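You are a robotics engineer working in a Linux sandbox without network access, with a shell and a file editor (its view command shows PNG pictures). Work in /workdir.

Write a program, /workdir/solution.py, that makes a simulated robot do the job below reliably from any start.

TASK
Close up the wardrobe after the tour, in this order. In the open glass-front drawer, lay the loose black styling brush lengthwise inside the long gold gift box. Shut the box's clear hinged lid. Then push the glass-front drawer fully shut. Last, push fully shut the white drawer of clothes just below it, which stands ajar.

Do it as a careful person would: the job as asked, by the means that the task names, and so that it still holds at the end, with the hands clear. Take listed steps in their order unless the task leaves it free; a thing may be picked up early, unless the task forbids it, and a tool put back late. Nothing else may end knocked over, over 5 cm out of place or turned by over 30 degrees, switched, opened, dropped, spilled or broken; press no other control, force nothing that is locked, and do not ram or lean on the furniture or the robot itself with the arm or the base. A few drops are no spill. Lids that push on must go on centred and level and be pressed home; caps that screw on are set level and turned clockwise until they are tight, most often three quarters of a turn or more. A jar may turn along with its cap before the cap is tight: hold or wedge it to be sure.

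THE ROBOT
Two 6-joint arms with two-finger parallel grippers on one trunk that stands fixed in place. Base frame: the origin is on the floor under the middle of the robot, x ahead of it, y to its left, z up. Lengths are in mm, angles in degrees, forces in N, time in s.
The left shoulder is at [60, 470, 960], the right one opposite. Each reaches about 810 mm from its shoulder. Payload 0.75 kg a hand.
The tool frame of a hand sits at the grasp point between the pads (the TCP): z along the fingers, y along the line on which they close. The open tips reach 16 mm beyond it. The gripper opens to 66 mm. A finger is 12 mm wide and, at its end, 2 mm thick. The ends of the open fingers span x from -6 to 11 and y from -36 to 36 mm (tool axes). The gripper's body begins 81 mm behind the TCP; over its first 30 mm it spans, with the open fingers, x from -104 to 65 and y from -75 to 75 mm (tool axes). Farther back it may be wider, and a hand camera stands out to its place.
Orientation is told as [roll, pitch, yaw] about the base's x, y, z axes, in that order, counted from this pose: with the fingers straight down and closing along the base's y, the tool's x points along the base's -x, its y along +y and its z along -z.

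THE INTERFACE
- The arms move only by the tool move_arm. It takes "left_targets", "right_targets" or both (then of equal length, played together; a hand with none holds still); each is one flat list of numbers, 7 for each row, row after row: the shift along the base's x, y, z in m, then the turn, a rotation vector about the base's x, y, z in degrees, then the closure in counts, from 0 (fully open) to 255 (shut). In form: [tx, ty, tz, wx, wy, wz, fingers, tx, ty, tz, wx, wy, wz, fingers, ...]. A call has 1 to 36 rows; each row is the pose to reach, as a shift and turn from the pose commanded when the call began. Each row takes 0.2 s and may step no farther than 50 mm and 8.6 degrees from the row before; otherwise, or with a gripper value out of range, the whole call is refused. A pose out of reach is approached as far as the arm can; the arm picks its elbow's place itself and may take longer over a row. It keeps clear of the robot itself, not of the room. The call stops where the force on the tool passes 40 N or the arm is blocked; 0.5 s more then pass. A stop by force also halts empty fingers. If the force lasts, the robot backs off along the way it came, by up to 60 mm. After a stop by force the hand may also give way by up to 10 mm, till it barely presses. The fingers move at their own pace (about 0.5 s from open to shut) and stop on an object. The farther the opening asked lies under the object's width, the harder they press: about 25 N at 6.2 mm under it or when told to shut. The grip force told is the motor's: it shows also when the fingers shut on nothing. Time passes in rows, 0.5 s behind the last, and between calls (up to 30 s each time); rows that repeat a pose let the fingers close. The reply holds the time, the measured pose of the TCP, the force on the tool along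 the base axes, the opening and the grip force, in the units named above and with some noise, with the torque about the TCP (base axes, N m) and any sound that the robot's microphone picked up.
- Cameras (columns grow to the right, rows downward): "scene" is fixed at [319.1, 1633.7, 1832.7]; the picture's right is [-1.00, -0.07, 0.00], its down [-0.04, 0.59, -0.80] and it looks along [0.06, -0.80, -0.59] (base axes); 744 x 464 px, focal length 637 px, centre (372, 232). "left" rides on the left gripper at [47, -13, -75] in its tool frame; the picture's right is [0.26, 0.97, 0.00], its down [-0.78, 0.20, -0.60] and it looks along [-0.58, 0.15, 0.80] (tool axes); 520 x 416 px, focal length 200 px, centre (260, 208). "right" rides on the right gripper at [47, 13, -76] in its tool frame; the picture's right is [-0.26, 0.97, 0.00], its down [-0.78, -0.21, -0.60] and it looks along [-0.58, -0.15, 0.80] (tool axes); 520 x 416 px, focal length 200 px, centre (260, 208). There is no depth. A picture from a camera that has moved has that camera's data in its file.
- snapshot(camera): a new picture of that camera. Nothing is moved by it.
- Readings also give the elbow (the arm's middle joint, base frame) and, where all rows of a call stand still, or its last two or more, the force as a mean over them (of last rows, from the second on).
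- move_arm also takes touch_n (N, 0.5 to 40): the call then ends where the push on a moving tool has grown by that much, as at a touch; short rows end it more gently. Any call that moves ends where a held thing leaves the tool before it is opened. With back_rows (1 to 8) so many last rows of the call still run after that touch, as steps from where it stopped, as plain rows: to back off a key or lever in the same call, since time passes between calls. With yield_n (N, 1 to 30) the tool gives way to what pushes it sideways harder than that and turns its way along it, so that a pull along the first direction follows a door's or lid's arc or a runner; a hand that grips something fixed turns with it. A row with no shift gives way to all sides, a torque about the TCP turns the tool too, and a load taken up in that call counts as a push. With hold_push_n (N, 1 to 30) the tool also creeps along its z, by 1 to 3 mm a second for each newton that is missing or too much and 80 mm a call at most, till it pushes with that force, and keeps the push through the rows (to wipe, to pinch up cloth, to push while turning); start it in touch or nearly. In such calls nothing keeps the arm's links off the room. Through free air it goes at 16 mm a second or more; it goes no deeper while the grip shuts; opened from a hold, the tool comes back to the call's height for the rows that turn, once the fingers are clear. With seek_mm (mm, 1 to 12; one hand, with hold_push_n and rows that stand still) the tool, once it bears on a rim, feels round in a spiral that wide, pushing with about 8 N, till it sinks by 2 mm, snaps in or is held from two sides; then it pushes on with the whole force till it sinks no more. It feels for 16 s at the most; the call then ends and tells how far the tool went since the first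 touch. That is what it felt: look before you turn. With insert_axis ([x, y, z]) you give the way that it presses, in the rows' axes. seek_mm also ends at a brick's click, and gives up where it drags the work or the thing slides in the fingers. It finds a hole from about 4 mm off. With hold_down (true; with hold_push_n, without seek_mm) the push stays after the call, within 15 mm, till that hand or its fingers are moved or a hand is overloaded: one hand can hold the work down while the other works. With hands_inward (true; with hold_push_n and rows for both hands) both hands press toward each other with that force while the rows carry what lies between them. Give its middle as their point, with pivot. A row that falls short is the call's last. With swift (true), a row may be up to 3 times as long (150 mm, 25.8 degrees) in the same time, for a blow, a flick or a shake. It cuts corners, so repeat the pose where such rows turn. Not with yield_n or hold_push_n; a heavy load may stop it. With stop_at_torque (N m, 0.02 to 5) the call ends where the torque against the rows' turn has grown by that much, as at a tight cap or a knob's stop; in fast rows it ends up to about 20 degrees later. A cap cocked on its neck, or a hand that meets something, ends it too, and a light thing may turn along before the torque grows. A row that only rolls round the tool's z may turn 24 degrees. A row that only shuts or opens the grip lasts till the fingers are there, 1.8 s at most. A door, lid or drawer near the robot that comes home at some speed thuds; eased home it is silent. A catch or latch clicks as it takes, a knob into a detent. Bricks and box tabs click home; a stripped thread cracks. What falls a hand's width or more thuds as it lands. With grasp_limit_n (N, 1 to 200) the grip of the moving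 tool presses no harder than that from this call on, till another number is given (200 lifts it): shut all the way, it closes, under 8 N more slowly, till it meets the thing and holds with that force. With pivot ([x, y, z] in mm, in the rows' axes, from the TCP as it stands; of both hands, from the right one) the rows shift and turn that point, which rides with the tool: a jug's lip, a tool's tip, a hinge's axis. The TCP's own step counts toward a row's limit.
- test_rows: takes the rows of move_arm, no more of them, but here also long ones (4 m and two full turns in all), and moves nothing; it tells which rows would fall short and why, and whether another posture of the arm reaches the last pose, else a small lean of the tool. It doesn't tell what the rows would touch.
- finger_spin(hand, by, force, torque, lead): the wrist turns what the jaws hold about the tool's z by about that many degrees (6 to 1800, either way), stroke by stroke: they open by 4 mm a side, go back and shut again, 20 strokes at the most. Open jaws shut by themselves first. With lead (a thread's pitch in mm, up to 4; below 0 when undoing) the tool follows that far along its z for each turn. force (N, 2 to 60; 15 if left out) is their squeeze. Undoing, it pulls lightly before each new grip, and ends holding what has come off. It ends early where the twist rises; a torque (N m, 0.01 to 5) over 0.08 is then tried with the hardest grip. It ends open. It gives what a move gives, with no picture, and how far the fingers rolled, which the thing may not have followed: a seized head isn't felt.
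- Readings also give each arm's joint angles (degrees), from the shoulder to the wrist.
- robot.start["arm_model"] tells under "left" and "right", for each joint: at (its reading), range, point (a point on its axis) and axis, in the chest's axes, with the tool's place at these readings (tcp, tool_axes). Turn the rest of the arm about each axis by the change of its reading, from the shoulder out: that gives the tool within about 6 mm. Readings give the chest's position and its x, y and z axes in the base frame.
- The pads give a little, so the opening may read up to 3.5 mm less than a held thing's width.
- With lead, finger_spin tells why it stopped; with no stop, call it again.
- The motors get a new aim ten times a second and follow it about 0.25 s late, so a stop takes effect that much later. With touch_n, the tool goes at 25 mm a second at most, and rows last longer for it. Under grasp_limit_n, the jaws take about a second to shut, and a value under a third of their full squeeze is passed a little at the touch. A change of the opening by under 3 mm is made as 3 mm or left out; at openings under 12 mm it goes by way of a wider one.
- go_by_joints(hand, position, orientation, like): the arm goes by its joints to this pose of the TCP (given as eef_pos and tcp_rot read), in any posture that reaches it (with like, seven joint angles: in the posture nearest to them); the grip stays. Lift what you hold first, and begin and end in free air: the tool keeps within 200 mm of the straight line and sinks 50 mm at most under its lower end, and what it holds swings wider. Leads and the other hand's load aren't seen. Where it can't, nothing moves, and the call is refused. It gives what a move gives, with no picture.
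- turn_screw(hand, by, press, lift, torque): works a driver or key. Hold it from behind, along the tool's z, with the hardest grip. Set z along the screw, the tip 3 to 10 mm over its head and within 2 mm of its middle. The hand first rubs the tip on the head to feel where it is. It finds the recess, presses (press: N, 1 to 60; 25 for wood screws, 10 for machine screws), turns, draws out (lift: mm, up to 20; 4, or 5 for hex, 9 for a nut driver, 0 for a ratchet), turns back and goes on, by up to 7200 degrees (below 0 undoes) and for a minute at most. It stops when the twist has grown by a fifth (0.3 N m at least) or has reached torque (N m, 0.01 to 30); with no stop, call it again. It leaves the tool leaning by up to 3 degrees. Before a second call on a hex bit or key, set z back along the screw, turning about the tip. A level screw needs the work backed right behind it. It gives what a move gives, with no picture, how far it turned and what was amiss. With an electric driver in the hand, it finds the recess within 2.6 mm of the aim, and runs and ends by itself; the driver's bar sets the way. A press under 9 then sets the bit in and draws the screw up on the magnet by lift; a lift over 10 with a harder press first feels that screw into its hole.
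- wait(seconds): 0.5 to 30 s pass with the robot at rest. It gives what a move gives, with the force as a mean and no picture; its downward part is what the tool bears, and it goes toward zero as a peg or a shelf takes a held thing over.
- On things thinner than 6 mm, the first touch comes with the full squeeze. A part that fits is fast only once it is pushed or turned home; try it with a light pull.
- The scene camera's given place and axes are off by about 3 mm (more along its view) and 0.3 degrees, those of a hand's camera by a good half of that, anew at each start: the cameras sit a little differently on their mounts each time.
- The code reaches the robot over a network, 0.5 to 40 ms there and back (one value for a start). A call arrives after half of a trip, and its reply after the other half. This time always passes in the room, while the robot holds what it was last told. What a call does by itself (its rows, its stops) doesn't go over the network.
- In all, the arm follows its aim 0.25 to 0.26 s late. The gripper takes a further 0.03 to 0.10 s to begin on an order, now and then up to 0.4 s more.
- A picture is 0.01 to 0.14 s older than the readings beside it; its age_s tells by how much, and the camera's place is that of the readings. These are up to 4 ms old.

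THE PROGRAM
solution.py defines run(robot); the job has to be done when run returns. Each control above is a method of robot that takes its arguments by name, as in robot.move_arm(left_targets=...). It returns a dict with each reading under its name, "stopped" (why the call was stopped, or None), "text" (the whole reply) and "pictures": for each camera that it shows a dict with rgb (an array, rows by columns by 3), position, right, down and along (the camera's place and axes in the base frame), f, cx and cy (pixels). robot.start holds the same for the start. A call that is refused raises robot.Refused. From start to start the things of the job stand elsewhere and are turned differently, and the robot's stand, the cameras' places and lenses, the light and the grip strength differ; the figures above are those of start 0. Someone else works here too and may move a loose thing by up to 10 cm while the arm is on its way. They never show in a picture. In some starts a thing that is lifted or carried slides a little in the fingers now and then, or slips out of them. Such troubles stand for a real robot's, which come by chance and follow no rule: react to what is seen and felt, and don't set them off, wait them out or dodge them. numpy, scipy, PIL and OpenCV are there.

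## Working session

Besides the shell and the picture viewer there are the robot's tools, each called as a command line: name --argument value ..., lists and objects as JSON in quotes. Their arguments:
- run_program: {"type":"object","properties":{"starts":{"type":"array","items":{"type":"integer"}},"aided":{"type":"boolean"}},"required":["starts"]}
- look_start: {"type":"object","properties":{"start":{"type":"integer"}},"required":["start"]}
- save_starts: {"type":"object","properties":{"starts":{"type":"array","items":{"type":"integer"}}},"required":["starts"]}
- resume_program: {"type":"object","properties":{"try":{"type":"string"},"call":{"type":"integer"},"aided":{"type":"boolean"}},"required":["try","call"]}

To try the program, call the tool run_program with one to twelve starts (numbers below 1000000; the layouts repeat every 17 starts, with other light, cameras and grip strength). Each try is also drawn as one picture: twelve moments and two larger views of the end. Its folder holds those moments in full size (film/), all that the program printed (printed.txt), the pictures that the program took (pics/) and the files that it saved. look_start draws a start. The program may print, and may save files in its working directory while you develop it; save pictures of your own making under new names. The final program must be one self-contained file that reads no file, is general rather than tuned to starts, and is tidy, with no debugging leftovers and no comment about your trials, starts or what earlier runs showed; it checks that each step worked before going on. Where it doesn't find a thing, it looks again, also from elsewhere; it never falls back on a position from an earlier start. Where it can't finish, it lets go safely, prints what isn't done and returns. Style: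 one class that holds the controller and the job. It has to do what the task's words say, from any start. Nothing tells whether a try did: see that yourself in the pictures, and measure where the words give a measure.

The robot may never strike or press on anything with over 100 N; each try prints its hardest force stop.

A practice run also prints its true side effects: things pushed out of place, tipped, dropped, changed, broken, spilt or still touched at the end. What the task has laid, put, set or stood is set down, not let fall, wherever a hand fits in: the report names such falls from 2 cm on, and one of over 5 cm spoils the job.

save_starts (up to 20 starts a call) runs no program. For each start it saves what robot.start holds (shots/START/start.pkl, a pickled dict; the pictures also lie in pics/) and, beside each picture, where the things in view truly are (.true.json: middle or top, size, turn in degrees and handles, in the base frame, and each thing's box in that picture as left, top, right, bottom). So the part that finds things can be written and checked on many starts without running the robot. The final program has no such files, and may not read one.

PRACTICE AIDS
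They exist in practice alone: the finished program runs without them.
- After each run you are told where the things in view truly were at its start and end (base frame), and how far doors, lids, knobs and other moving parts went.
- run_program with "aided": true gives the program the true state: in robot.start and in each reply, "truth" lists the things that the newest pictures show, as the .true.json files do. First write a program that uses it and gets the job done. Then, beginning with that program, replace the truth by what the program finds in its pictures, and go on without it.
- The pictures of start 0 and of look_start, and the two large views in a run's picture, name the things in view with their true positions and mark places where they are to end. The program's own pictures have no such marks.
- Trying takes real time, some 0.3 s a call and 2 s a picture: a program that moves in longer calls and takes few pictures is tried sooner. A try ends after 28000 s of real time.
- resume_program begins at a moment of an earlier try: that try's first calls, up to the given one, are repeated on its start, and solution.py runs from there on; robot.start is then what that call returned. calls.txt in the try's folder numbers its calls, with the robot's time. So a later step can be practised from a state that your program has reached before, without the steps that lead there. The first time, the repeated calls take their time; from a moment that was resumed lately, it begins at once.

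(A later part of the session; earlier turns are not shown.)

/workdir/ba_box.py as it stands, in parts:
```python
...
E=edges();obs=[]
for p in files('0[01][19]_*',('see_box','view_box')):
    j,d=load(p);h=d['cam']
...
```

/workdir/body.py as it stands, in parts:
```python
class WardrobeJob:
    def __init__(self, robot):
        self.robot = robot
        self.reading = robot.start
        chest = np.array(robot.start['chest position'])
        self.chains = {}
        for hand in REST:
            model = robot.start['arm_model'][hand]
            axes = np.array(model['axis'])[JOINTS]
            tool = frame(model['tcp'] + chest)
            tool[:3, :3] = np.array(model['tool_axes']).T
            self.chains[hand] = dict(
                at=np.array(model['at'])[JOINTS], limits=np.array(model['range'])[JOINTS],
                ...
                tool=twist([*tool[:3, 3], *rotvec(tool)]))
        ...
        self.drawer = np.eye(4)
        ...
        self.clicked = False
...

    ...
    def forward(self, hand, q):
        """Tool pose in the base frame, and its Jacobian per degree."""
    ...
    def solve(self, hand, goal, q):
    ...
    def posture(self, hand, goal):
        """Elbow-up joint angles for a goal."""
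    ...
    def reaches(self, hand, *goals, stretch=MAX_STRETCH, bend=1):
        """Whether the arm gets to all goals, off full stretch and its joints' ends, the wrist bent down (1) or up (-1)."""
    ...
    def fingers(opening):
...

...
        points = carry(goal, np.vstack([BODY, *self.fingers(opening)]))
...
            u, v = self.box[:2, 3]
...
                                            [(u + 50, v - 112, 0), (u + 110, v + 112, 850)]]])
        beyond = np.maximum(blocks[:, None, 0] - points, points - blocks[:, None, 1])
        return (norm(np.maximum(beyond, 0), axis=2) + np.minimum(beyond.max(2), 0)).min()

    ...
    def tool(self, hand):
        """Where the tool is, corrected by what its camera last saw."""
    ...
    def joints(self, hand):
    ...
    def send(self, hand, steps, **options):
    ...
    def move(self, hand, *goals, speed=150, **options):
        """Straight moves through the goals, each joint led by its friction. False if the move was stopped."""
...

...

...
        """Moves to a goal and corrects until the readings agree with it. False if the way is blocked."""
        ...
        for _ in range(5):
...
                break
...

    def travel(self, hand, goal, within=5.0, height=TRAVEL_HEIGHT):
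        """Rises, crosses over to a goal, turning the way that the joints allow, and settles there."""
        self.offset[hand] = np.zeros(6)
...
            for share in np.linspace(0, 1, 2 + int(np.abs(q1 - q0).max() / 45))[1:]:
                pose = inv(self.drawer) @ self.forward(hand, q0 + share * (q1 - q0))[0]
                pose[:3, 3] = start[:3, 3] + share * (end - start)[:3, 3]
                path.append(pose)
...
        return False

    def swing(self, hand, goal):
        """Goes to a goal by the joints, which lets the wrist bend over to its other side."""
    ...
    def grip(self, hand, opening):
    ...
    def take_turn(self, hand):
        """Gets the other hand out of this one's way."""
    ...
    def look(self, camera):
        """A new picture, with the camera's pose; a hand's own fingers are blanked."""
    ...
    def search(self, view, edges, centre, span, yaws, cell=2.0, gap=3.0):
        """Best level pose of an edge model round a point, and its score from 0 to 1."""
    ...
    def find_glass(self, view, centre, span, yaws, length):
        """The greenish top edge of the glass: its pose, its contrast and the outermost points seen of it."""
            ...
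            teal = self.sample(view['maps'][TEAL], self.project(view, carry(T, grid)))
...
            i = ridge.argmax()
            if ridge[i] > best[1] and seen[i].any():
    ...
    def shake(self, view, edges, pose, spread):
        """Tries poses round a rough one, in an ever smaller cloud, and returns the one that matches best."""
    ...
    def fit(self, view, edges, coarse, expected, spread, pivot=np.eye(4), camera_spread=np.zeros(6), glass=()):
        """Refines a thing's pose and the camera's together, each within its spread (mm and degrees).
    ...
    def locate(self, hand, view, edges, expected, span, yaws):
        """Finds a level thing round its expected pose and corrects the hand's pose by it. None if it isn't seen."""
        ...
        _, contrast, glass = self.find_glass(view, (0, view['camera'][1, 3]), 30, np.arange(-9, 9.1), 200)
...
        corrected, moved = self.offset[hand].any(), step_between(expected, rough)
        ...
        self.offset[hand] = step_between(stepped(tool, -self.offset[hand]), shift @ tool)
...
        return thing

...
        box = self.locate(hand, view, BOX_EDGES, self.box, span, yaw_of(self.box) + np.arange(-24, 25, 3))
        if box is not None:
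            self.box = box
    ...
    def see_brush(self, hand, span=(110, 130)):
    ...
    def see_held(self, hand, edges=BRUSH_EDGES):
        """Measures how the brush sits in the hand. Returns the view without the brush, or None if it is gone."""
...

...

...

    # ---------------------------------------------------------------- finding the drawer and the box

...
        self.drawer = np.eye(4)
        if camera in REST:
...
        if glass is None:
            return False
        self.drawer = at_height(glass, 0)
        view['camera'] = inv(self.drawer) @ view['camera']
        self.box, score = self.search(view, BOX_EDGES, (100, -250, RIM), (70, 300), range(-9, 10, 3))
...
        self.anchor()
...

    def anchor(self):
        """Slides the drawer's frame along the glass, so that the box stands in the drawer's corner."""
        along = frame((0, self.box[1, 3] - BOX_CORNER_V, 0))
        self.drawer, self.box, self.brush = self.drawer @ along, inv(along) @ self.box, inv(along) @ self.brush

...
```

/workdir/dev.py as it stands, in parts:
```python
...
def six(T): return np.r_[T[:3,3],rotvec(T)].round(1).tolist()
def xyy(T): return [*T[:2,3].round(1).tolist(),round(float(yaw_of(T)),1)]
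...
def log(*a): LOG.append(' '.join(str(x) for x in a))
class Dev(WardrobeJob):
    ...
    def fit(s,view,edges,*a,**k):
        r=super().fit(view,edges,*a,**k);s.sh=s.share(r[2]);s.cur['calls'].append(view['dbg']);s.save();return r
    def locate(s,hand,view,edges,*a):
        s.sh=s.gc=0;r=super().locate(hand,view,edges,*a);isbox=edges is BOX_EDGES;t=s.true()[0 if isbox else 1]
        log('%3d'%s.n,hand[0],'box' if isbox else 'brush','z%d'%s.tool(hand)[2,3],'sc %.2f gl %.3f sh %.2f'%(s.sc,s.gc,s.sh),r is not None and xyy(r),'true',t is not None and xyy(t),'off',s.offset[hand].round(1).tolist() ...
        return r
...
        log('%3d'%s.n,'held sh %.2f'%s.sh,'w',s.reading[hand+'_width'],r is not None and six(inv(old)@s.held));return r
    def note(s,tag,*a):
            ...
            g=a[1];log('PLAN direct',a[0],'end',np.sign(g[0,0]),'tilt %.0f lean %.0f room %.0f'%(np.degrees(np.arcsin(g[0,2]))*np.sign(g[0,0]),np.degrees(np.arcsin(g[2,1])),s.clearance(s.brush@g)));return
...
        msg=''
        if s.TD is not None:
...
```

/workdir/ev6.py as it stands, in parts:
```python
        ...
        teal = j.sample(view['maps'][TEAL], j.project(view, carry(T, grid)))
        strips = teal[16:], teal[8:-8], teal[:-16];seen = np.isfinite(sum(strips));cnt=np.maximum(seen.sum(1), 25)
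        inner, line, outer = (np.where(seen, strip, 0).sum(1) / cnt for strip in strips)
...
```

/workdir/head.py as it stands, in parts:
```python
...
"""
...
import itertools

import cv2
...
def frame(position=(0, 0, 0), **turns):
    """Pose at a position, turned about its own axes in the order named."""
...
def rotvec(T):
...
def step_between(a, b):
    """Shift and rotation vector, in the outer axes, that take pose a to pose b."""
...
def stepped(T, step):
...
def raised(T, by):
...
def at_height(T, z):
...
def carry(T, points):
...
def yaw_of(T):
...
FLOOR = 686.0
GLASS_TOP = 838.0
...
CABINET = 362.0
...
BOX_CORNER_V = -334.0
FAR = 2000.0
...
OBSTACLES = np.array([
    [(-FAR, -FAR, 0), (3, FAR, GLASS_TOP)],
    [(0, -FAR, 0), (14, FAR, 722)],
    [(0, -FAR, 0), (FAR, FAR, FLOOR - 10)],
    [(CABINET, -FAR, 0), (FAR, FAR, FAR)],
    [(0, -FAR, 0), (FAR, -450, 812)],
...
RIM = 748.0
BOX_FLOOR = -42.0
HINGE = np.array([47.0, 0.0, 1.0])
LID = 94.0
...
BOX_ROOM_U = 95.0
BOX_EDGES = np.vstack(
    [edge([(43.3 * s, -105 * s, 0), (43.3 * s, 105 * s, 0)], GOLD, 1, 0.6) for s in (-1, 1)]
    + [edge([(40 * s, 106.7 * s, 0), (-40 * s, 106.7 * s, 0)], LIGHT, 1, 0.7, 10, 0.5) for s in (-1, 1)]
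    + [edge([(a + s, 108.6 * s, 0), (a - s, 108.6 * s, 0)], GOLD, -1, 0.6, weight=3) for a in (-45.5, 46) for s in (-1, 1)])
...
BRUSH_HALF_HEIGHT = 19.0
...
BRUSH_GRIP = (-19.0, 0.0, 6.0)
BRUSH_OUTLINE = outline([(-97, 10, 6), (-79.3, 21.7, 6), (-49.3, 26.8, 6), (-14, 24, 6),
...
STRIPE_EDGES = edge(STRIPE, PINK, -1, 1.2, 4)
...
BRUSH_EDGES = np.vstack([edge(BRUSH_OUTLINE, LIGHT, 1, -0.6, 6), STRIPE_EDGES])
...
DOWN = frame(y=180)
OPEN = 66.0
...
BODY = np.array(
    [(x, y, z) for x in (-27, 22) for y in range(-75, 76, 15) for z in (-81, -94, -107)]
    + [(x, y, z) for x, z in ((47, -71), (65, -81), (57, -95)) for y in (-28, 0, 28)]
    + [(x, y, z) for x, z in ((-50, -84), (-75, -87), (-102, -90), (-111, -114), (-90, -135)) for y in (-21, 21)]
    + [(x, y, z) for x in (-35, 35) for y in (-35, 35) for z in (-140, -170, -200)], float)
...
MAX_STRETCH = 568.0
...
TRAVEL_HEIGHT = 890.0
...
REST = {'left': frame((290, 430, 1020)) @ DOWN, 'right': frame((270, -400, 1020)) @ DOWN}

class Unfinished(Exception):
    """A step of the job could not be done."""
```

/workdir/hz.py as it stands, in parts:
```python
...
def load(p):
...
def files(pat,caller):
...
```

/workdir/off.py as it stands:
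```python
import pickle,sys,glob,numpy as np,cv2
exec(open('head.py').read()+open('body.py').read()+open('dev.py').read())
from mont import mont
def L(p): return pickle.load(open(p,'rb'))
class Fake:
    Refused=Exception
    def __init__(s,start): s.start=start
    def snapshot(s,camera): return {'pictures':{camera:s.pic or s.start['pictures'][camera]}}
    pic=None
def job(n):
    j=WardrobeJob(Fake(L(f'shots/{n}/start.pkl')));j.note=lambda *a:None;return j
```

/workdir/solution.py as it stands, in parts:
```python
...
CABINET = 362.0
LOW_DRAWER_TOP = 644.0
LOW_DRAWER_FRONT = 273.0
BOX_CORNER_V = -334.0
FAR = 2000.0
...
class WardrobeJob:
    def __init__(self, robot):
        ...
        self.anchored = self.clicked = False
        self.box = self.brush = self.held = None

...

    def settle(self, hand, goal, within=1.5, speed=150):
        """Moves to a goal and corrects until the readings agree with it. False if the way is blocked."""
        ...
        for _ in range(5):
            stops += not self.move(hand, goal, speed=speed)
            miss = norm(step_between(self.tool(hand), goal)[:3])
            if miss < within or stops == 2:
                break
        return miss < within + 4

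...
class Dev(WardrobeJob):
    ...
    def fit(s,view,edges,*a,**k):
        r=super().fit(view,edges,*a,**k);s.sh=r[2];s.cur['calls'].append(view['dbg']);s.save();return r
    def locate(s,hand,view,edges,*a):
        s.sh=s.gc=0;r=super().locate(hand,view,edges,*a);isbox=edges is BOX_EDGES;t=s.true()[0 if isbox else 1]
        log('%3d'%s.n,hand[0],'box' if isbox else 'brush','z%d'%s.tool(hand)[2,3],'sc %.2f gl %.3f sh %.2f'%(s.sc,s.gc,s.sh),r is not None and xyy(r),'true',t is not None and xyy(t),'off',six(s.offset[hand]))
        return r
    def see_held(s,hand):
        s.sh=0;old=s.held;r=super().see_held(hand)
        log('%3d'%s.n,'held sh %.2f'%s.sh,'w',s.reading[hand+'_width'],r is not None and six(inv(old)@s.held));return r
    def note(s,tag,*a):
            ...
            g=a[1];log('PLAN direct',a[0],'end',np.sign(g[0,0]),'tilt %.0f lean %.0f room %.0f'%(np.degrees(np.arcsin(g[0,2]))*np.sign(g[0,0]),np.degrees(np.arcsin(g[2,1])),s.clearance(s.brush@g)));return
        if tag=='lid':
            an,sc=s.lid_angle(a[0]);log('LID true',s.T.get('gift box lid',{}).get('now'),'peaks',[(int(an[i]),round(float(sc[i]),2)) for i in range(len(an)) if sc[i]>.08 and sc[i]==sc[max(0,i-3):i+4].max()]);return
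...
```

```bash
cd /workdir && python - <<'E'
s=open('body.py').read()
def rep(a,b):
    global s
    assert a in s,a
    s=s.replace(a,b)
# glass ridge
a=s.index("            strips = teal[16:]");b=s.index("            i = ridge.argmax()")
s=s[:a]+'''            ridge = teal[8:-8] - np.maximum(teal[16:], teal[:-16])
            seen = np.isfinite(ridge)
            ridge = np.convolve(np.nansum(ridge, 1) / np.maximum(seen.sum(1), 50), np.ones(5) / 5, 'same')
'''+s[b:]
rep("glass = glass if contrast > 0.025 else ()","glass = glass if contrast > GLASS_CONTRAST else ()")
rep("view.update(camera=shift @ view['camera'], good=good)","view.update(camera=shift @ view['camera'], good=good, with_glass=len(glass) > 0)")
rep("""            stops += not self.move(hand, goal, speed=speed)
""","""            stops += not self.move(hand, goal, speed=30 if stops else speed)
""")
a=s.index("    def travel(");b=s.index("    def swing(")
s=s[:a]+'''    def travel(self, hand, goal, within=5.0, height=TRAVEL_HEIGHT):
        """Rises, crosses over to a goal, turning the way that the joints allow, and settles there."""
        self.offset[hand] = np.zeros(6)
        for speed in (180, 70, 50):
            now = self.tool(hand)
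            start, end = (at_height(pose, max(pose[2, 3], height)) for pose in (now, goal))
            q0, q1 = self.solve(hand, self.drawer @ start, self.joints(hand)), self.posture(hand, end)
            path = [start] if now[2, 3] < height - 5 else []
            for share in np.linspace(0, 1, 2 + int(np.abs(q1 - q0).max() / 45))[1:]:
                pose = inv(self.drawer) @ self.forward(hand, q0 + share * (q1 - q0))[0]
                pose[:3, 3] = start[:3, 3] + share * (end - start)[:3, 3]
                path.append(pose)
            if self.move(hand, *path, speed=speed):
                return self.distance(hand, goal) < within or self.settle(hand, goal, within)
        return False

'''+s[b:]
rep("""    def settle(self, hand, goal, within=1.5, speed=150):""","""    def distance(self, hand, goal):
        return norm(self.tool(hand)[:3, 3] - goal[:3, 3])

    def settle(self, hand, goal, within=1.5, speed=90):""")
rep("""            miss = norm(step_between(self.tool(hand), goal)[:3])
            if miss < within or stops == 2:
                break
        return miss < within + 4""","""            if self.distance(hand, goal) < within or stops == 2:
                break
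        return self.distance(hand, goal) < within + 4""")
rep("""    def see_box(self, hand, view=None, span=(45, 110)):
        yaws = yaw_of(self.box) + np.arange(-24, 25, 3)
        box = self.locate(hand, view or self.look(hand), BOX_EDGES, self.box, span, yaws)
""","""    def see_box(self, hand, view, span=(60, 80)):
        box = self.locate(hand, view, BOX_EDGES, self.box, span, yaw_of(self.box) + np.arange(-24, 25, 3))
""")
a=s.index("    # ---------------------------------------------------------------- finding the drawer and the box")
s=s[:a]+'''    def brush_seated(self, view):
        """Whether a view in which the box was found shows the whole brush lying down in it."""
        seat = carry(self.box, (0, 0, BOX_FLOOR + BRUSH_HALF_HEIGHT))
        rough, _ = self.search(view, BRUSH_EDGES, seat, (20, 30), yaw_of(self.box) + np.r_[75:106:5, 255:286:5])
        spread = [4, 4, 6, 3, 4, 3]
        _, brush, good = self.fit(view, BRUSH_EDGES, self.shake(view, BRUSH_EDGES, rough, spread), rough, spread)
        ends = carry(inv(self.box) @ brush, [(-99, 0, 6), (99, 0, 6)])
        self.note('seated', self.share(good), ends)  # DEV
        return self.share(good) > 0.5 and (np.abs(ends[:, :2]) < (38, 106.5)).all() and ends[:, 2].max() < 0

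    def see_glass(self):
        """How far in the glass front stands ahead of the left hand. None if it isn't seen."""
        glass, contrast, _ = self.find_glass(self.look('left'), self.tip()[:2] + (70, 0), 100, np.arange(-9, 9.1), 200)
        self.note('glass', glass, contrast)  # DEV
        return glass[0, 3] if contrast > GLASS_CONTRAST else None

    # ---------------------------------------------------------------- finding the drawer and the box

    def survey(self, camera):
        """Finds the glass front, which sets the drawer's frame, the box behind it and roughly the brush."""
        self.drawer = np.eye(4)
        if camera in REST:
            self.take_turn(camera)
            self.travel(camera, LOOKOUT, within=15)
        view = self.look(camera)
        glass, _, _ = self.find_glass(view, (280, 250), 130, np.arange(-14, 14.1, 0.5), 420)
        if glass is None:
            return False
        self.drawer = at_height(glass, 0)
        view['camera'] = inv(self.drawer) @ view['camera']
        self.box, score = self.search(view, BOX_EDGES, (100, -250, RIM), (70, 300), range(-9, 10, 3))
        self.brush, _ = self.search(view, BRUSH_EDGES, (105, self.box[1, 3] + 400, BRUSH_Z), (80, 250), range(0, 360, 6))
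        self.anchor()
        return score > 0.25 and 48 < self.box[0, 3] < 155

    def anchor(self):
        """Slides the drawer's frame along the glass, so that the box stands in the drawer's corner."""
        along = frame((0, self.box[1, 3] - BOX_CORNER_V, 0))
        self.drawer, self.box, self.brush = self.drawer @ along, inv(along) @ self.box, inv(along) @ self.brush

    def find_drawer(self):
        for camera in ('scene', 'right', 'left'):
            if self.survey(camera) and self.view_box('left'):
                return self.anchor()
        raise Unfinished('the drawer with the gift box was not found')

    def box_hand(self):
        return 'left' if (self.drawer @ self.box)[1, 3] > 0 else 'right'

    def within_reach(self, hand, pose):
        """A pose, tilted about the tool's point toward the hand's shoulder as far as reaching it takes."""
        for tilt in range(0, 41, 4):
            tilted = stepped(pose, np.array([0, 0, 0, -SIDE[hand] * tilt, 0, 0]))
            if self.reaches(hand, tilted, stretch=MAX_STRETCH - 15):
                break
        return tilted

    def view_box(self, hand):
        """Looks along the box with an empty hand, from other places too if need be. Returns the view, or None."""
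        self.take_turn(hand)
        self.opening[hand] = OPEN
        side = SIDE[hand]
        for place in ((0, 25 * side, 125), (15, 70, 160), (-15, 0, 150)):
            self.travel(hand, self.within_reach(hand, frame(carry(self.box, place), x=-28 * side, z=90 * side) @ DOWN), within=10)
            view = self.look(hand)
            if self.see_box(hand, view) and view['with_glass']:
                if hand == 'left':
                    self.offset_at_box = self.offset[hand]
                return view
        return None

    def find_box(self, hand):
        view = self.view_box(hand)
        if view is None:
            raise Unfinished('the gift box was not found')
        return view

    def approach(self, hand, aim, see, rises):
        """Comes down on an aim by stages, looking at each. False if the thing is lost from view or has moved."""
        for rise in rises:
            goal = aim()
            arrived = self.settle(hand, raised(goal, rise), within=1.5 + rise / 35, speed=50 + rise / 2.5)
            if not see() or not arrived:
                return False
            moved = step_between(goal, aim())
            if norm(moved[:2]) > 8 + rise / 3 or abs(moved[5]) > 12:
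                return False
        goal = raised(aim(), rise)
        return self.distance(hand, goal) < 2 or self.settle(hand, goal, speed=50)

    def slide_box(self):
        """Slides the box away from the glass, with the open fingers against the inside of its back wall."""
        hand = self.box_hand()

        def inside():
            return self.within_reach(hand, self.box @ frame((25, 0, 7), y=-6) @ DOWN)

        if hand != 'left':
            self.find_box(hand)
        need = BOX_ROOM_U - self.box[0, 3]
        if need > 4 and self.approach(hand, inside, lambda: self.see_box(hand, self.look(hand), (60, 10)), (125, 35)):
            if self.settle(hand, inside(), speed=50):
                pushed = frame((12 + 1.05 * need, 0, 0)) @ inside()
                self.move(hand, pushed, speed=25)
                self.note('after push')  # DEV
                self.move(hand, frame((-8, 0, 0)) @ pushed, frame((-8, 0, 40)) @ pushed, speed=60)
                self.box = frame((need, 0, 0)) @ self.box

    def make_room(self):
        """Sees to it that the hand's width fits between the box and the glass."""
        for _ in range(5):
            if self.box[0, 3] > BOX_ROOM_U - 8:
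                return
            self.slide_box()
            self.find_box('left')
        raise Unfinished('the gift box could not be slid clear of the glass')

    # ---------------------------------------------------------------- the brush

    @staticmethod
    def grasp(end, tilt, lean):
        """Tool pose on the brush's head; with end 1 the hand's camera is on the handle's side."""
        return frame(BRUSH_GRIP, z=90 * end, y=lean, x=-tilt) @ frame(z=90) @ DOWN @ frame((-2, 0, -7))

    def laying_pose(self, held):
        """Tool pose that has the held brush level and lengthwise in the middle of the box, just over its floor."""
        end = 1 if held[0, 0] > 0 else -1
        along = held[:3, 0] * -end
        across = np.array([0.0, 1, 0]) - along * along[1]
        across *= -1 / norm(across)
        axes = np.eye(4)
        axes[:3] = np.c_[across, along, np.cross(across, along), held[:3, 3]]
        return self.box @ frame((0, 0, BOX_FLOOR + BRUSH_HALF_HEIGHT + 6), y=-3) @ inv(axes)

    def can_lay(self, held, stretch=MAX_STRETCH):
        pose = self.laying_pose(held)
        return self.reaches('left', pose, raised(pose, 100), stretch=stretch)

    def best_grasp(self, brush, grasps, least):
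        """The first of the (cost, grasp) pairs, cheapest and roomiest first, that the left arm can do."""
        rated = []
        for cost, grasp in grasps:
            room = self.clearance(brush @ grasp)
            if room >= least:
                rated.append((cost + 2 * max(0, 20 - room) + 25 * ((brush @ grasp)[1, 0] > 0), grasp))
        for _, grasp in sorted(rated, key=lambda pair: pair[0]):
            if self.reaches('left', brush @ grasp, at_height(brush @ grasp, TRAVEL_HEIGHT)):
                return grasp
        return None

    def direct_grasps(self):
        """Grasps with which the brush can go into the box, with their costs."""
        for stretch in (MAX_STRETCH, MAX_STRETCH + 12):
            ways = [(end, tilt) for end in (1, -1) for tilt in range(20, 41 if end == 1 else 36, 5)
                    if self.can_lay(inv(self.grasp(end, tilt, 0)), stretch)]
            if ways:
                break
        return [(abs(tilt - 28) + abs(lean), self.grasp(end, tilt, lean)) for end, tilt in ways for lean in range(-9, 10, 3)]

    def other_grasps(self):
        """Grasps that serve to move the brush to a better place."""
        return [(abs(lean) + abs(tilt - 15) / 3, self.grasp(end, tilt, lean))
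                for end in (1, -1) for tilt in range(-15, 31, 5) for lean in range(-30, 31, 5)]

    def pick(self, grasp):
        """Takes the brush up. False if it has to be looked for again."""
        hand = 'left'
        self.travel(hand, at_height(self.brush @ grasp, TRAVEL_HEIGHT), within=15)
        if not self.approach(hand, lambda: self.brush @ grasp,
                             lambda: self.see_brush(hand) and self.clearance(self.brush @ grasp) > 4, (130, 45, 0)):
            return False
        self.held = inv(self.tool(hand)) @ self.brush
        self.note('before grip')  # DEV
        if 42 < self.grip(hand, 0) < 60:
            self.move(hand, raised(self.tool(hand), 70), speed=100)
            self.note('lifted')  # DEV
            if self.see_held(hand) is not None:
                return True
        self.held = None
        self.grip(hand, OPEN)
        return False

    def bring(self, goal):
        """Carries the brush to a pose: low over the floor, unless it has to be swung round above the glass."""
        offset, turn = self.offset['left'], norm(step_between(self.tool('left'), goal)[3:])
        self.travel('left', at_height(goal, max(goal[2, 3], TRAVEL_HEIGHT * (turn > 50))), within=25, height=TRAVEL_HEIGHT if turn > 50 else 785)
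        self.offset['left'] = offset
        if self.distance('left', goal) > 25:
            self.move('left', goal, speed=100)

    def put_aside(self):
        """Lays the held brush on the free floor of the drawer, placed so that it can be taken into the box."""
        hand, grasp, direct = 'left', inv(self.held), self.direct_grasps()
        spots = []
        for u, v, yaw in itertools.product((92, 100, 108, 116), (-20, 20, 60, 100), (-90, 90)):
            spot = frame((u, v, BRUSH_Z), z=yaw)
            way = step_between(self.tool(hand), spot @ grasp)
            useful = all(self.best_grasp(frame((off, 0, 0)) @ spot, direct, 12) is not None for off in (-4, 4))
            spots.append((1000 * (not self.reaches(hand, spot @ grasp)) + 100 * (not useful) + abs(u - 100) / 2
                          + 5 * max(0, 14 - self.clearance(spot @ grasp)) + norm(way[3:]) / 6 + abs(way[1]) / 20, spot))
        spot = min(spots, key=lambda entry: entry[0])[1]
        self.bring(raised(spot @ grasp, 70))
        if self.see_held(hand) is not None:
            self.settle(hand, raised(spot @ inv(self.held), 3), within=3, speed=50)
        self.note('aside')  # DEV
        self.grip(hand, OPEN)
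        self.held, self.brush = None, spot
        self.move(hand, raised(self.tool(hand), 90), speed=100)

    def find_brush(self):
        for v in (self.brush[1, 3], 60, -120, 220):
            self.opening['left'] = OPEN
            self.travel('left', frame((110, v, TRAVEL_HEIGHT), x=-28, z=90) @ DOWN, within=15)
            self.brush = frame((110, v, BRUSH_Z))
            if self.see_brush('left', span=(90, 170)):
                return
        raise Unfinished('the brush was not found')

    def fetch_brush(self):
        """Ends with the brush in the left hand, held so that it can go into the box."""
        direct = self.direct_grasps()
        if not direct:
            raise Unfinished('the gift box is out of reach')
        for _ in range(8):
            self.find_brush()
            grasp = self.best_grasp(self.brush, direct, 12)
            regrasp = grasp is None
            if regrasp:
                grasp = self.best_grasp(self.brush, self.other_grasps(), 8)
            if grasp is None:
                raise Unfinished('the hand does not fit round the brush')
            self.note('plan', not regrasp, grasp)  # DEV
            if self.pick(grasp):
                if not regrasp and self.can_lay(self.held, MAX_STRETCH + 22):
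                    return
                self.put_aside()
        raise Unfinished('the brush could not be picked up')

    def lay_brush(self):
        """Lowers the held brush into the box and lets go. Keeps it if that can't be done as things stand."""
        hand = 'left'

        def aim():
            return self.laying_pose(self.held)

        def see():
            view = self.see_held(hand, STRIPE_EDGES)
            return view is not None and self.see_box(hand, view, (20, 4)) and self.box[0, 3] > BOX_ROOM_U - 14

        self.bring(frame((0, 240, 0)) @ raised(aim(), 70))
        if self.see_held(hand) is None:
            return
        self.offset[hand] = self.offset_at_box
        self.move(hand, raised(aim(), 75), speed=120)
        if not self.approach(hand, aim, see, (52, 30, 0)):
            self.note('lay failed')  # DEV
            self.move(hand, at_height(self.tool(hand), 820), speed=80)
            return
        self.note('lay')  # DEV
        self.grip(hand, self.reading[hand + '_width'] + 8)
        self.held = None
        self.note('released')  # DEV
        self.move(hand, raised(self.tool(hand), 45), speed=60)

    def stow_brush(self):
        for _ in range(5):
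            self.make_room()
            self.fetch_brush()
            self.lay_brush()
            if self.held is not None:
                self.put_aside()
            if self.brush_seated(self.find_box('left')):
                return
        raise Unfinished('the brush could not be laid in the box')

    # ---------------------------------------------------------------- the lid

    def lid_path(self, hand):
        """Tool poses whose fingertips come down behind the lid and follow it round until it lies on the box."""
        tip = frame((-5, 0, -16))
        angles = np.radians(np.linspace(LID_OPEN, 8, 10))
        back = HINGE + (20 - LID * np.cos(angles[0]), 0, LID * np.sin(angles[0]) - 20)
        points = [back + (0, 0, 60), back]
        for angle in angles:
            radius, under = (LID, 18) if angle > np.pi / 2 else (80, 0)
            points.append(HINGE + (-radius * np.cos(angle), 0, radius * np.sin(angle) - under))
        last = self.within_reach(hand, self.box @ frame(points[-1], y=12) @ DOWN @ tip) @ inv(tip)
        plans = []
        for yaw, lean, tilt in itertools.product(range(-90, 91, 30), (0, 8, -8), range(0, 41, 5)):
            first = self.box @ frame(back, x=-SIDE[hand] * tilt, y=lean, z=SIDE[hand] * yaw) @ DOWN
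            turn = step_between(first, last) * (0, 0, 0, 1, 1, 1)
            path = []
            for point, share in zip(points, np.clip(np.linspace(-0.4, 1.3, len(points)), 0, 1)):
                pose = stepped(first, turn * share)
                pose[:3, 3] = carry(self.box, point)
                path.append(pose @ tip)
            room = min(self.clearance(pose, 0, OBSTACLES[[GLASS, WARDROBE]]) for pose in path[:6])
            plans.append((tilt / 2 + abs(yaw - 45) / 5 + abs(lean - 3) + 2 * max(0, 45 - room), room, path))
        for _, room, path in sorted(plans, key=lambda plan: plan[0]):
            if room > 12 and self.reaches(hand, *path[:5], stretch=MAX_STRETCH - 12):
                return path
        raise Unfinished('the hand cannot get behind the lid')

    def press_lid(self, hand):
        """Presses harder and harder on the lid until its catch clicks."""
        for force in (8, 15, 22, 29):
            self.send(hand, [np.zeros(6)] * 7, hold_push_n=force)
            self.note('pressed %d' % force)  # DEV
            if self.clicked:
                return

    def shut_lid(self):
        hand = self.box_hand()
        self.clicked = False
        for _ in range(3):
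            self.find_box(hand)
            path = self.lid_path(hand)
            self.opening[hand] = 0
            self.move(hand, at_height(path[0], 880), speed=80)
            if self.settle(hand, path[1], within=4, speed=70) and self.move(hand, *path[2:], speed=60):
                self.note('arc')  # DEV
                self.press_lid(hand)
            self.move(hand, raised(self.tool(hand), 60), speed=80)
            if self.clicked:
                return
        raise Unfinished('the lid did not click shut')

    # ---------------------------------------------------------------- the drawers

    def shoulder(self):
        return carry(inv(self.drawer), self.chains['left']['points'][1])

    @staticmethod
    def fingertip_at(u, v, z, lean, roll=0):
        """The shut fingers' tip at a point, leaning from the vertical toward the wardrobe."""
        return frame((u, v, z), y=-lean) @ DOWN @ frame(z=roll) @ frame((0, 0, -16))

    def tip(self):
        return carry(self.tool('left'), (0, 0, 16))

    def push_to(self, pose_at, u, speed):
        """Pushes on to u, starting anew after each stop by force as long as that gains way."""
        for _ in range(30):
            before = self.tip()[0]
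            done = self.move('left', pose_at(u), speed=speed)
            self.note('push')  # DEV
            if done or self.tip()[0] - before < 1.5:
                return done
        return False

    def push_home(self, pose_at, front, home):
        """Pushes a drawer until it yields no more, and draws back. Returns how far in that is, or None if not home."""
        for _ in range(2):
            self.settle('left', pose_at(front - 35), within=5)
            self.push_to(pose_at, front + 10, speed=40)
            self.push_to(pose_at, CABINET - 35, speed=55)
            stalled = not self.push_to(pose_at, CABINET + 50, speed=22)
            front = self.tip()[0]
            self.move('left', frame((-35, 0, 0)) @ self.tool('left'), speed=60)
            if stalled and front > home - 22:
                return front
        return None

    def shut_glass_drawer(self):
        """Pushes with upright fingers while the glass is near the robot, and then with the hand laid level."""
        hand = 'left'
        self.take_turn(hand)
        self.opening[hand] = 0
        shoulder = self.shoulder()
        halfway = shoulder[0] + 385

        def upright(u):
            return self.fingertip_at(u, shoulder[1] - 260, GLASS_TOP - 24, 10)

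        def level(u):
            return self.fingertip_at(u, shoulder[1], GLASS_TOP - 35, 65, 90)

        expected = 0
        for _ in range(6):
            self.travel(hand, raised(upright(expected - 25), 50))
            front = self.see_glass()
            if front is None:
                expected = max(expected - 80, 0) if expected else 30
            elif front > halfway - 25:
                break
            elif self.settle(hand, raised(upright(front - 22), 45), within=3) and self.settle(hand, upright(front - 22), within=3, speed=50):
                self.push_to(upright, front + 15, speed=40)
                self.push_to(upright, halfway, speed=60)
                expected = self.tip()[0]
                self.move(hand, upright(expected - 25))
        else:
            raise Unfinished('the glass-front drawer did not move in')
        self.move(hand, raised(upright(halfway - 50), 110))
        self.swing(hand, raised(level(min(front, halfway) - 45), 120))
        self.flush = self.push_home(level, min(front, halfway), CABINET - 8)
        if self.flush is None:
            raise Unfinished('the glass-front drawer sticks')

    def shut_low_drawer(self):
        hand, v = 'left', self.shoulder()[1]
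        for z, lean in zip(np.linspace(602, 618, 7), np.linspace(54, 48, 7)):
            if self.reaches(hand, self.fingertip_at(CABINET, v, z, lean, 90), bend=-1):
                break

        def low(u):
            return self.fingertip_at(u, v, z, lean, 90)

        front = self.flush - LOW_DRAWER_AJAR
        self.move(hand, at_height(low(front - 35), 780))
        if self.push_home(low, front, self.flush) is None:
            raise Unfinished('the white drawer sticks')
        self.move(hand, low(front - 35), at_height(low(front - 35), 850))

    # ---------------------------------------------------------------- the job

    def let_go(self):
        """Lays down what is held and lifts both hands clear."""
        if self.held is not None:
            self.put_aside()
        for hand in REST:
            if self.tool(hand)[2, 3] < TRAVEL_HEIGHT:
                self.move(hand, at_height(self.tool(hand), TRAVEL_HEIGHT), speed=60)

    def run(self):
        steps = [(self.find_drawer, 'finding the drawer'),
                 (self.stow_brush, 'laying the brush in the gift box'),
                 (self.shut_lid, "shutting the box's lid"),
                 (self.shut_glass_drawer, 'shutting the glass-front drawer'),
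                 (self.shut_low_drawer, 'shutting the white drawer')]
        for done, (step, _) in enumerate(steps):
            try:
                step()
            except (Unfinished, self.robot.Refused) as trouble:
                print('Stopped: %s. Not done: %s.' % (trouble, ', '.join(name for _, name in steps[done:])))
                with contextlib.suppress(self.robot.Refused):
                    self.let_go()
                return


def run(robot):
    WardrobeJob(robot).run()
'''
rep("self.box = self.brush = self.held = None","self.box = self.brush = self.held = self.flush = None")
a=s.index("    def clearance(");b=s.index("        beyond = np.maximum(blocks")
s=s[:a]+'''    def clearance(self, goal, opening=OPEN, blocks=None):
        """Least distance from the hand at a goal to some blocks; by default, to the drawer and what is kept in it."""
        points = carry(goal, np.vstack([BODY, *self.fingers(opening)]))
        if blocks is None:
            u, v = self.box[:2, 3]
            blocks = np.vstack([OBSTACLES, [[(u - 50, v - 112, 0), (u + 50, v + 112, RIM)],
                                            [(u + 50, v - 112, 0), (u + 110, v + 112, 850)]]])
'''+s[b:]
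open('body.py','w').write(s)
h=open('head.py').read()
h=h.replace("import itertools\n","import contextlib\nimport itertools\n")
h=h.replace("LOW_DRAWER_TOP = 644.0\nLOW_DRAWER_FRONT = 273.0\n","LOW_DRAWER_AJAR = 90.0\n")
h=h.replace("GLASS_TOP = 838.0\n","GLASS_TOP = 838.0\nGLASS_CONTRAST = 0.02\n")
h=h.replace("OBSTACLES = np.array([","GLASS, WARDROBE = 0, 3\nOBSTACLES = np.array([")
h=h.replace("LID = 94.0\n","LID = 94.0\nLID_OPEN = 130.0\n")
h=h.replace("BRUSH_GRIP =","BRUSH_Z = FLOOR + BRUSH_HALF_HEIGHT\nBRUSH_GRIP =")
h=h.replace("REST = {","SIDE = {'left': 1, 'right': -1}\nLOOKOUT = frame((235, 0, 1000), y=10) @ DOWN\nREST = {")
open('head.py','w').write(h)
d=open('dev.py').read()
a=d.index("        if tag=='lid':");b=d.index("        msg=''")
d=d[:a]+"""        if tag=='seated': log('SEATED sh %.2f'%a[0],a[1].round(0).tolist());return
        if tag=='glass': log('GLASS',a[0] is not None and xyy(a[0]),'%.3f'%a[1],'tip',s.tip().round().tolist(),'now',s.T.get('glass-front drawer',{}).get('now'));return
"""+d[b:]
d=d.replace("def see_held(s,hand):\n        s.sh=0;old=s.held;r=super().see_held(hand)","def see_held(s,hand,*a):\n        s.sh=0;old=s.held;r=super().see_held(hand,*a)")
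d=d.replace("s.sh=r[2];","s.sh=s.share(r[2]);").replace("'off',six(s.offset[hand]))","'off',s.offset[hand].round(1).tolist(),'ends %d'%np.nansum(view['good'][52:]) if isbox and r is not None else '')")
open('dev.py','w').write(d)
E
sed -i "s/'see_box','view_box')):/'see_box','view_box','<lambda>')):/" ev1.py
cat > ev7.py <<'E'
from hz import *
C=[]
for f in files('0[01][19]_*',('see_brush','see_box','view_box','see_held','shut_glass_drawer')):
    j,d=load(f);h=d['cam']
    if d['T']['glass-front drawer']['now']<359: continue
    v=j.look(h);g,c,_=j.find_glass(v,(0,v['camera'][1,3]),30,np.arange(-9,9.1),200)
    C.append((c,j.tool(h)[2,3],g[0,3] if g is not None else 0,yaw_of(g) if g is not None else 0))
C=np.array(C);np.set_printoptions(precision=3)
print(np.sort(C[C[:,1]>870][:,0])[:12]);print(C[(C[:,0]>.008)&(C[:,0]<.03)]);print(np.abs(C[C[:,0]>.02][:,2:]).max(0))
E
cat > t1.py <<'E'
from off import *
import time
np.set_printoptions(suppress=True,linewidth=200)
for n in range(17):
    j=job(n);ok=j.survey('scene');t0=time.time();j.box[0,3]=max(95,j.box[0,3])
    dg=j.direct_grasps();g=j.best_grasp(j.brush,dg,12);d=g is not None
    if not d: g=j.best_grasp(j.brush,j.other_grasps(),8)
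    if g is None: print(n,'NO GRASP');continue
    h=j.box_hand()
    print(n,ok,xyy(j.brush),'nd',len(dg)//7,d,'e%d'%np.sign(g[0,0]),'t%.0f l%.0f room %.0f'%(np.degrees(np.arcsin(g[0,2]))*np.sign(g[0,0]),np.degrees(np.arcsin(g[2,1])),j.clearance(j.brush@g)),j.posture('left',j.brush@g).round().astype(int)[3:],end=' ')
    for u in (95,140):
      j.box[0,3]=u
      try: p=j.lid_path(h);print(h,rotvec(p[0]@DOWN).round(),[round(min(j.clearance(x,0,OBSTACLES[[k]]) for x in p)) for k in(0,3)],round(min(j.clearance(x,0,OBSTACLES) for x in p)),end=' ')
      except Unfinished as e: print(e,end=' ')
    print()
E
OMP_NUM_THREADS=1 python ev7.py > o1.txt 2>&1 & OMP_NUM_THREADS=1 python t1.py; wait; cat o1.txt
```

```text
0 True [93.0, 50.0, -102.0] nd 9 True e1 t25 l-3 room 20 [28 50 30] left [-18.  10.  59.] [36, 59] 26 left [-26.  13.  90.] [73, 34] 25 
1 True [75.0, 60.0, -108.0] nd 7 True e1 t25 l3 room 17 [54 32 42] right [ 18.  10. -59.] [36, 59] 26 right [ 26.  13. -90.] [73, 34] 25 
2 True [81.0, 56.0, 126.0] nd 1 False e-1 t-5 l5 room 22 [  6  41 163] right [ 18.  10. -59.] [36, 59] 26 right [ 26.  13. -90.] [73, 34] 25 
3 True [119.0, 116.0, 108.0] nd 3 False e-1 t25 l-0 room 14 [89 20 40] right [ -0.  -0. -60.] [36, 59] 29 right [ 10.  -2. -90.] [73, 34] 28 
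4 True [97.0, 58.0, -72.0] nd 9 True e-1 t25 l-0 room 18 [-25  49 -28] right [ 23.  13. -59.] [36, 59] 26 right [ 26.  13. -90.] [72, 34] 25 
5 True [129.0, -18.0, -90.0] nd 7 False e1 t-0 l-15 room 17 [-32  19 163] right [ 14.   8. -60.] [36, 59] 27 right [ 22.   9. -90.] [73, 34] 26 
6 True [101.0, 84.0, 66.0] nd 3 False e-1 t15 l-0 room 23 [33 28 65] right [  5.   3. -60.] [36, 59] 28 right [ 14.   2. -90.] [73, 34] 27 
7 True [73.0, 74.0, 114.0] nd 7 True e1 t25 l-0 room 17 [-10  54 -12] right [ 23.  13. -59.] [36, 59] 26 right [ 34.  21. -89.] [73, 34] 11 
8 True [75.0, 44.0, -96.0] nd 7 True e1 t30 l9 room 17 [61 36 45] right [  9.   5. -60.] [36, 59] 28 right [ 18.   6. -90.] [73, 34] 27 
9 True [83.0, 36.0, 102.0] nd 9 True e1 t25 l-0 room 15 [-15  52 -18] right [ 27.  16. -59.] [36, 59] 25 right [ 37.  25. -89.] [72, 34] -2 
10 True [107.0, 40.0, -114.0] nd 7 True e-1 t30 l-6 room 18 [-31  53 -42] right [  9.   5. -60.] [36, 59] 28 right [ 18.   6. -90.] [73, 34] 27 
11 True [123.0, 88.0, 84.0] nd 2 False e-1 t-0 l-10 room 19 [-19  18 144] right [ 23.  13. -59.] [36, 59] 26 right [ 30.  17. -90.] [73, 34] 24 
12 True [111.0, 76.0, 102.0] nd 3 False e-1 t15 l-0 room 20 [41 17 94] right [  5.   3. -60.] [36, 59] 28 right [ 14.   2. -90.] [73, 34] 27 
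13 True [93.0, 88.0, 126.0] nd 8 False e-1 t-5 l0 room 23 [ -9  26 135] left [-14.   8.  60.] [36, 59] 27 left [-22.   9.  90.] [73, 34] 26 
14 True [117.0, 2.0, -102.0] nd 3 False e1 t-5 l-10 room 18 [-22  27 147] right [ -0.  -0. -60.] [36, 59] 29 right [  6.  -6. -90.] [73, 34] 29 
15 True [83.0, 62.0, -90.0] nd 9 True e1 t25 l9 room 16 [55 33 49] right [ 36.  21. -57.] [36, 59] 4 the hand cannot get behind the lid 
16 True [99.0, 66.0, -114.0] nd 7 True e1 t25 l-9 room 13 [61 31 19] right [ 36.  21. -57.] [36, 59] 4 the hand cannot get behind the lid 
[0.    0.    0.    0.    0.    0.    0.    0.    0.    0.    0.    0.002]
[[  0.019 838.7    -8.995   2.   ]
 [  0.03  841.8    -9.      0.   ]
 [  0.018 846.9     3.998   2.   ]
 [  0.019 837.9     8.995   2.   ]
 [  0.023 842.3     8.988   3.   ]
 [  0.029 858.888   2.      1.   ]
 [  0.019 845.7    -8.999   1.   ]
 [  0.021 849.7    -8.999   1.   ]
 [  0.016 845.5    -9.      0.   ]
 [  0.023 851.3    -8.999   1.   ]
 [  0.015 843.7    -8.999   1.   ]
 [  0.025 838.      6.999   1.   ]
 [  0.026 846.8     0.      4.   ]
 [  0.013 847.2    -7.995   2.   ]
 [  0.023 889.     14.979  -3.   ]
 [  0.024 901.6    11.998  -1.   ]
 [  0.017 844.     12.982  -3.   ]
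 [  0.02  848.8    13.981  -3.   ]
 [  0.012 809.142  14.991  -2.   ]
 [  0.027 847.9    -3.985  -5.   ]
 [  0.018 846.6     4.      0.   ]
 [  0.024 846.7     8.999  -1.   ]
 [  0.017 836.      7.      0.   ]
 [  0.009 807.      8.988   3.   ]
 [  0.027 841.      7.      0.   ]
 [  0.023 846.2     5.999  -1.   ]
 [  0.019 841.3     5.996   2.   ]
 [  0.02  839.9     7.      0.   ]
 [  0.021 840.5     7.      0.   ]]
[15.998  5.   ]
```

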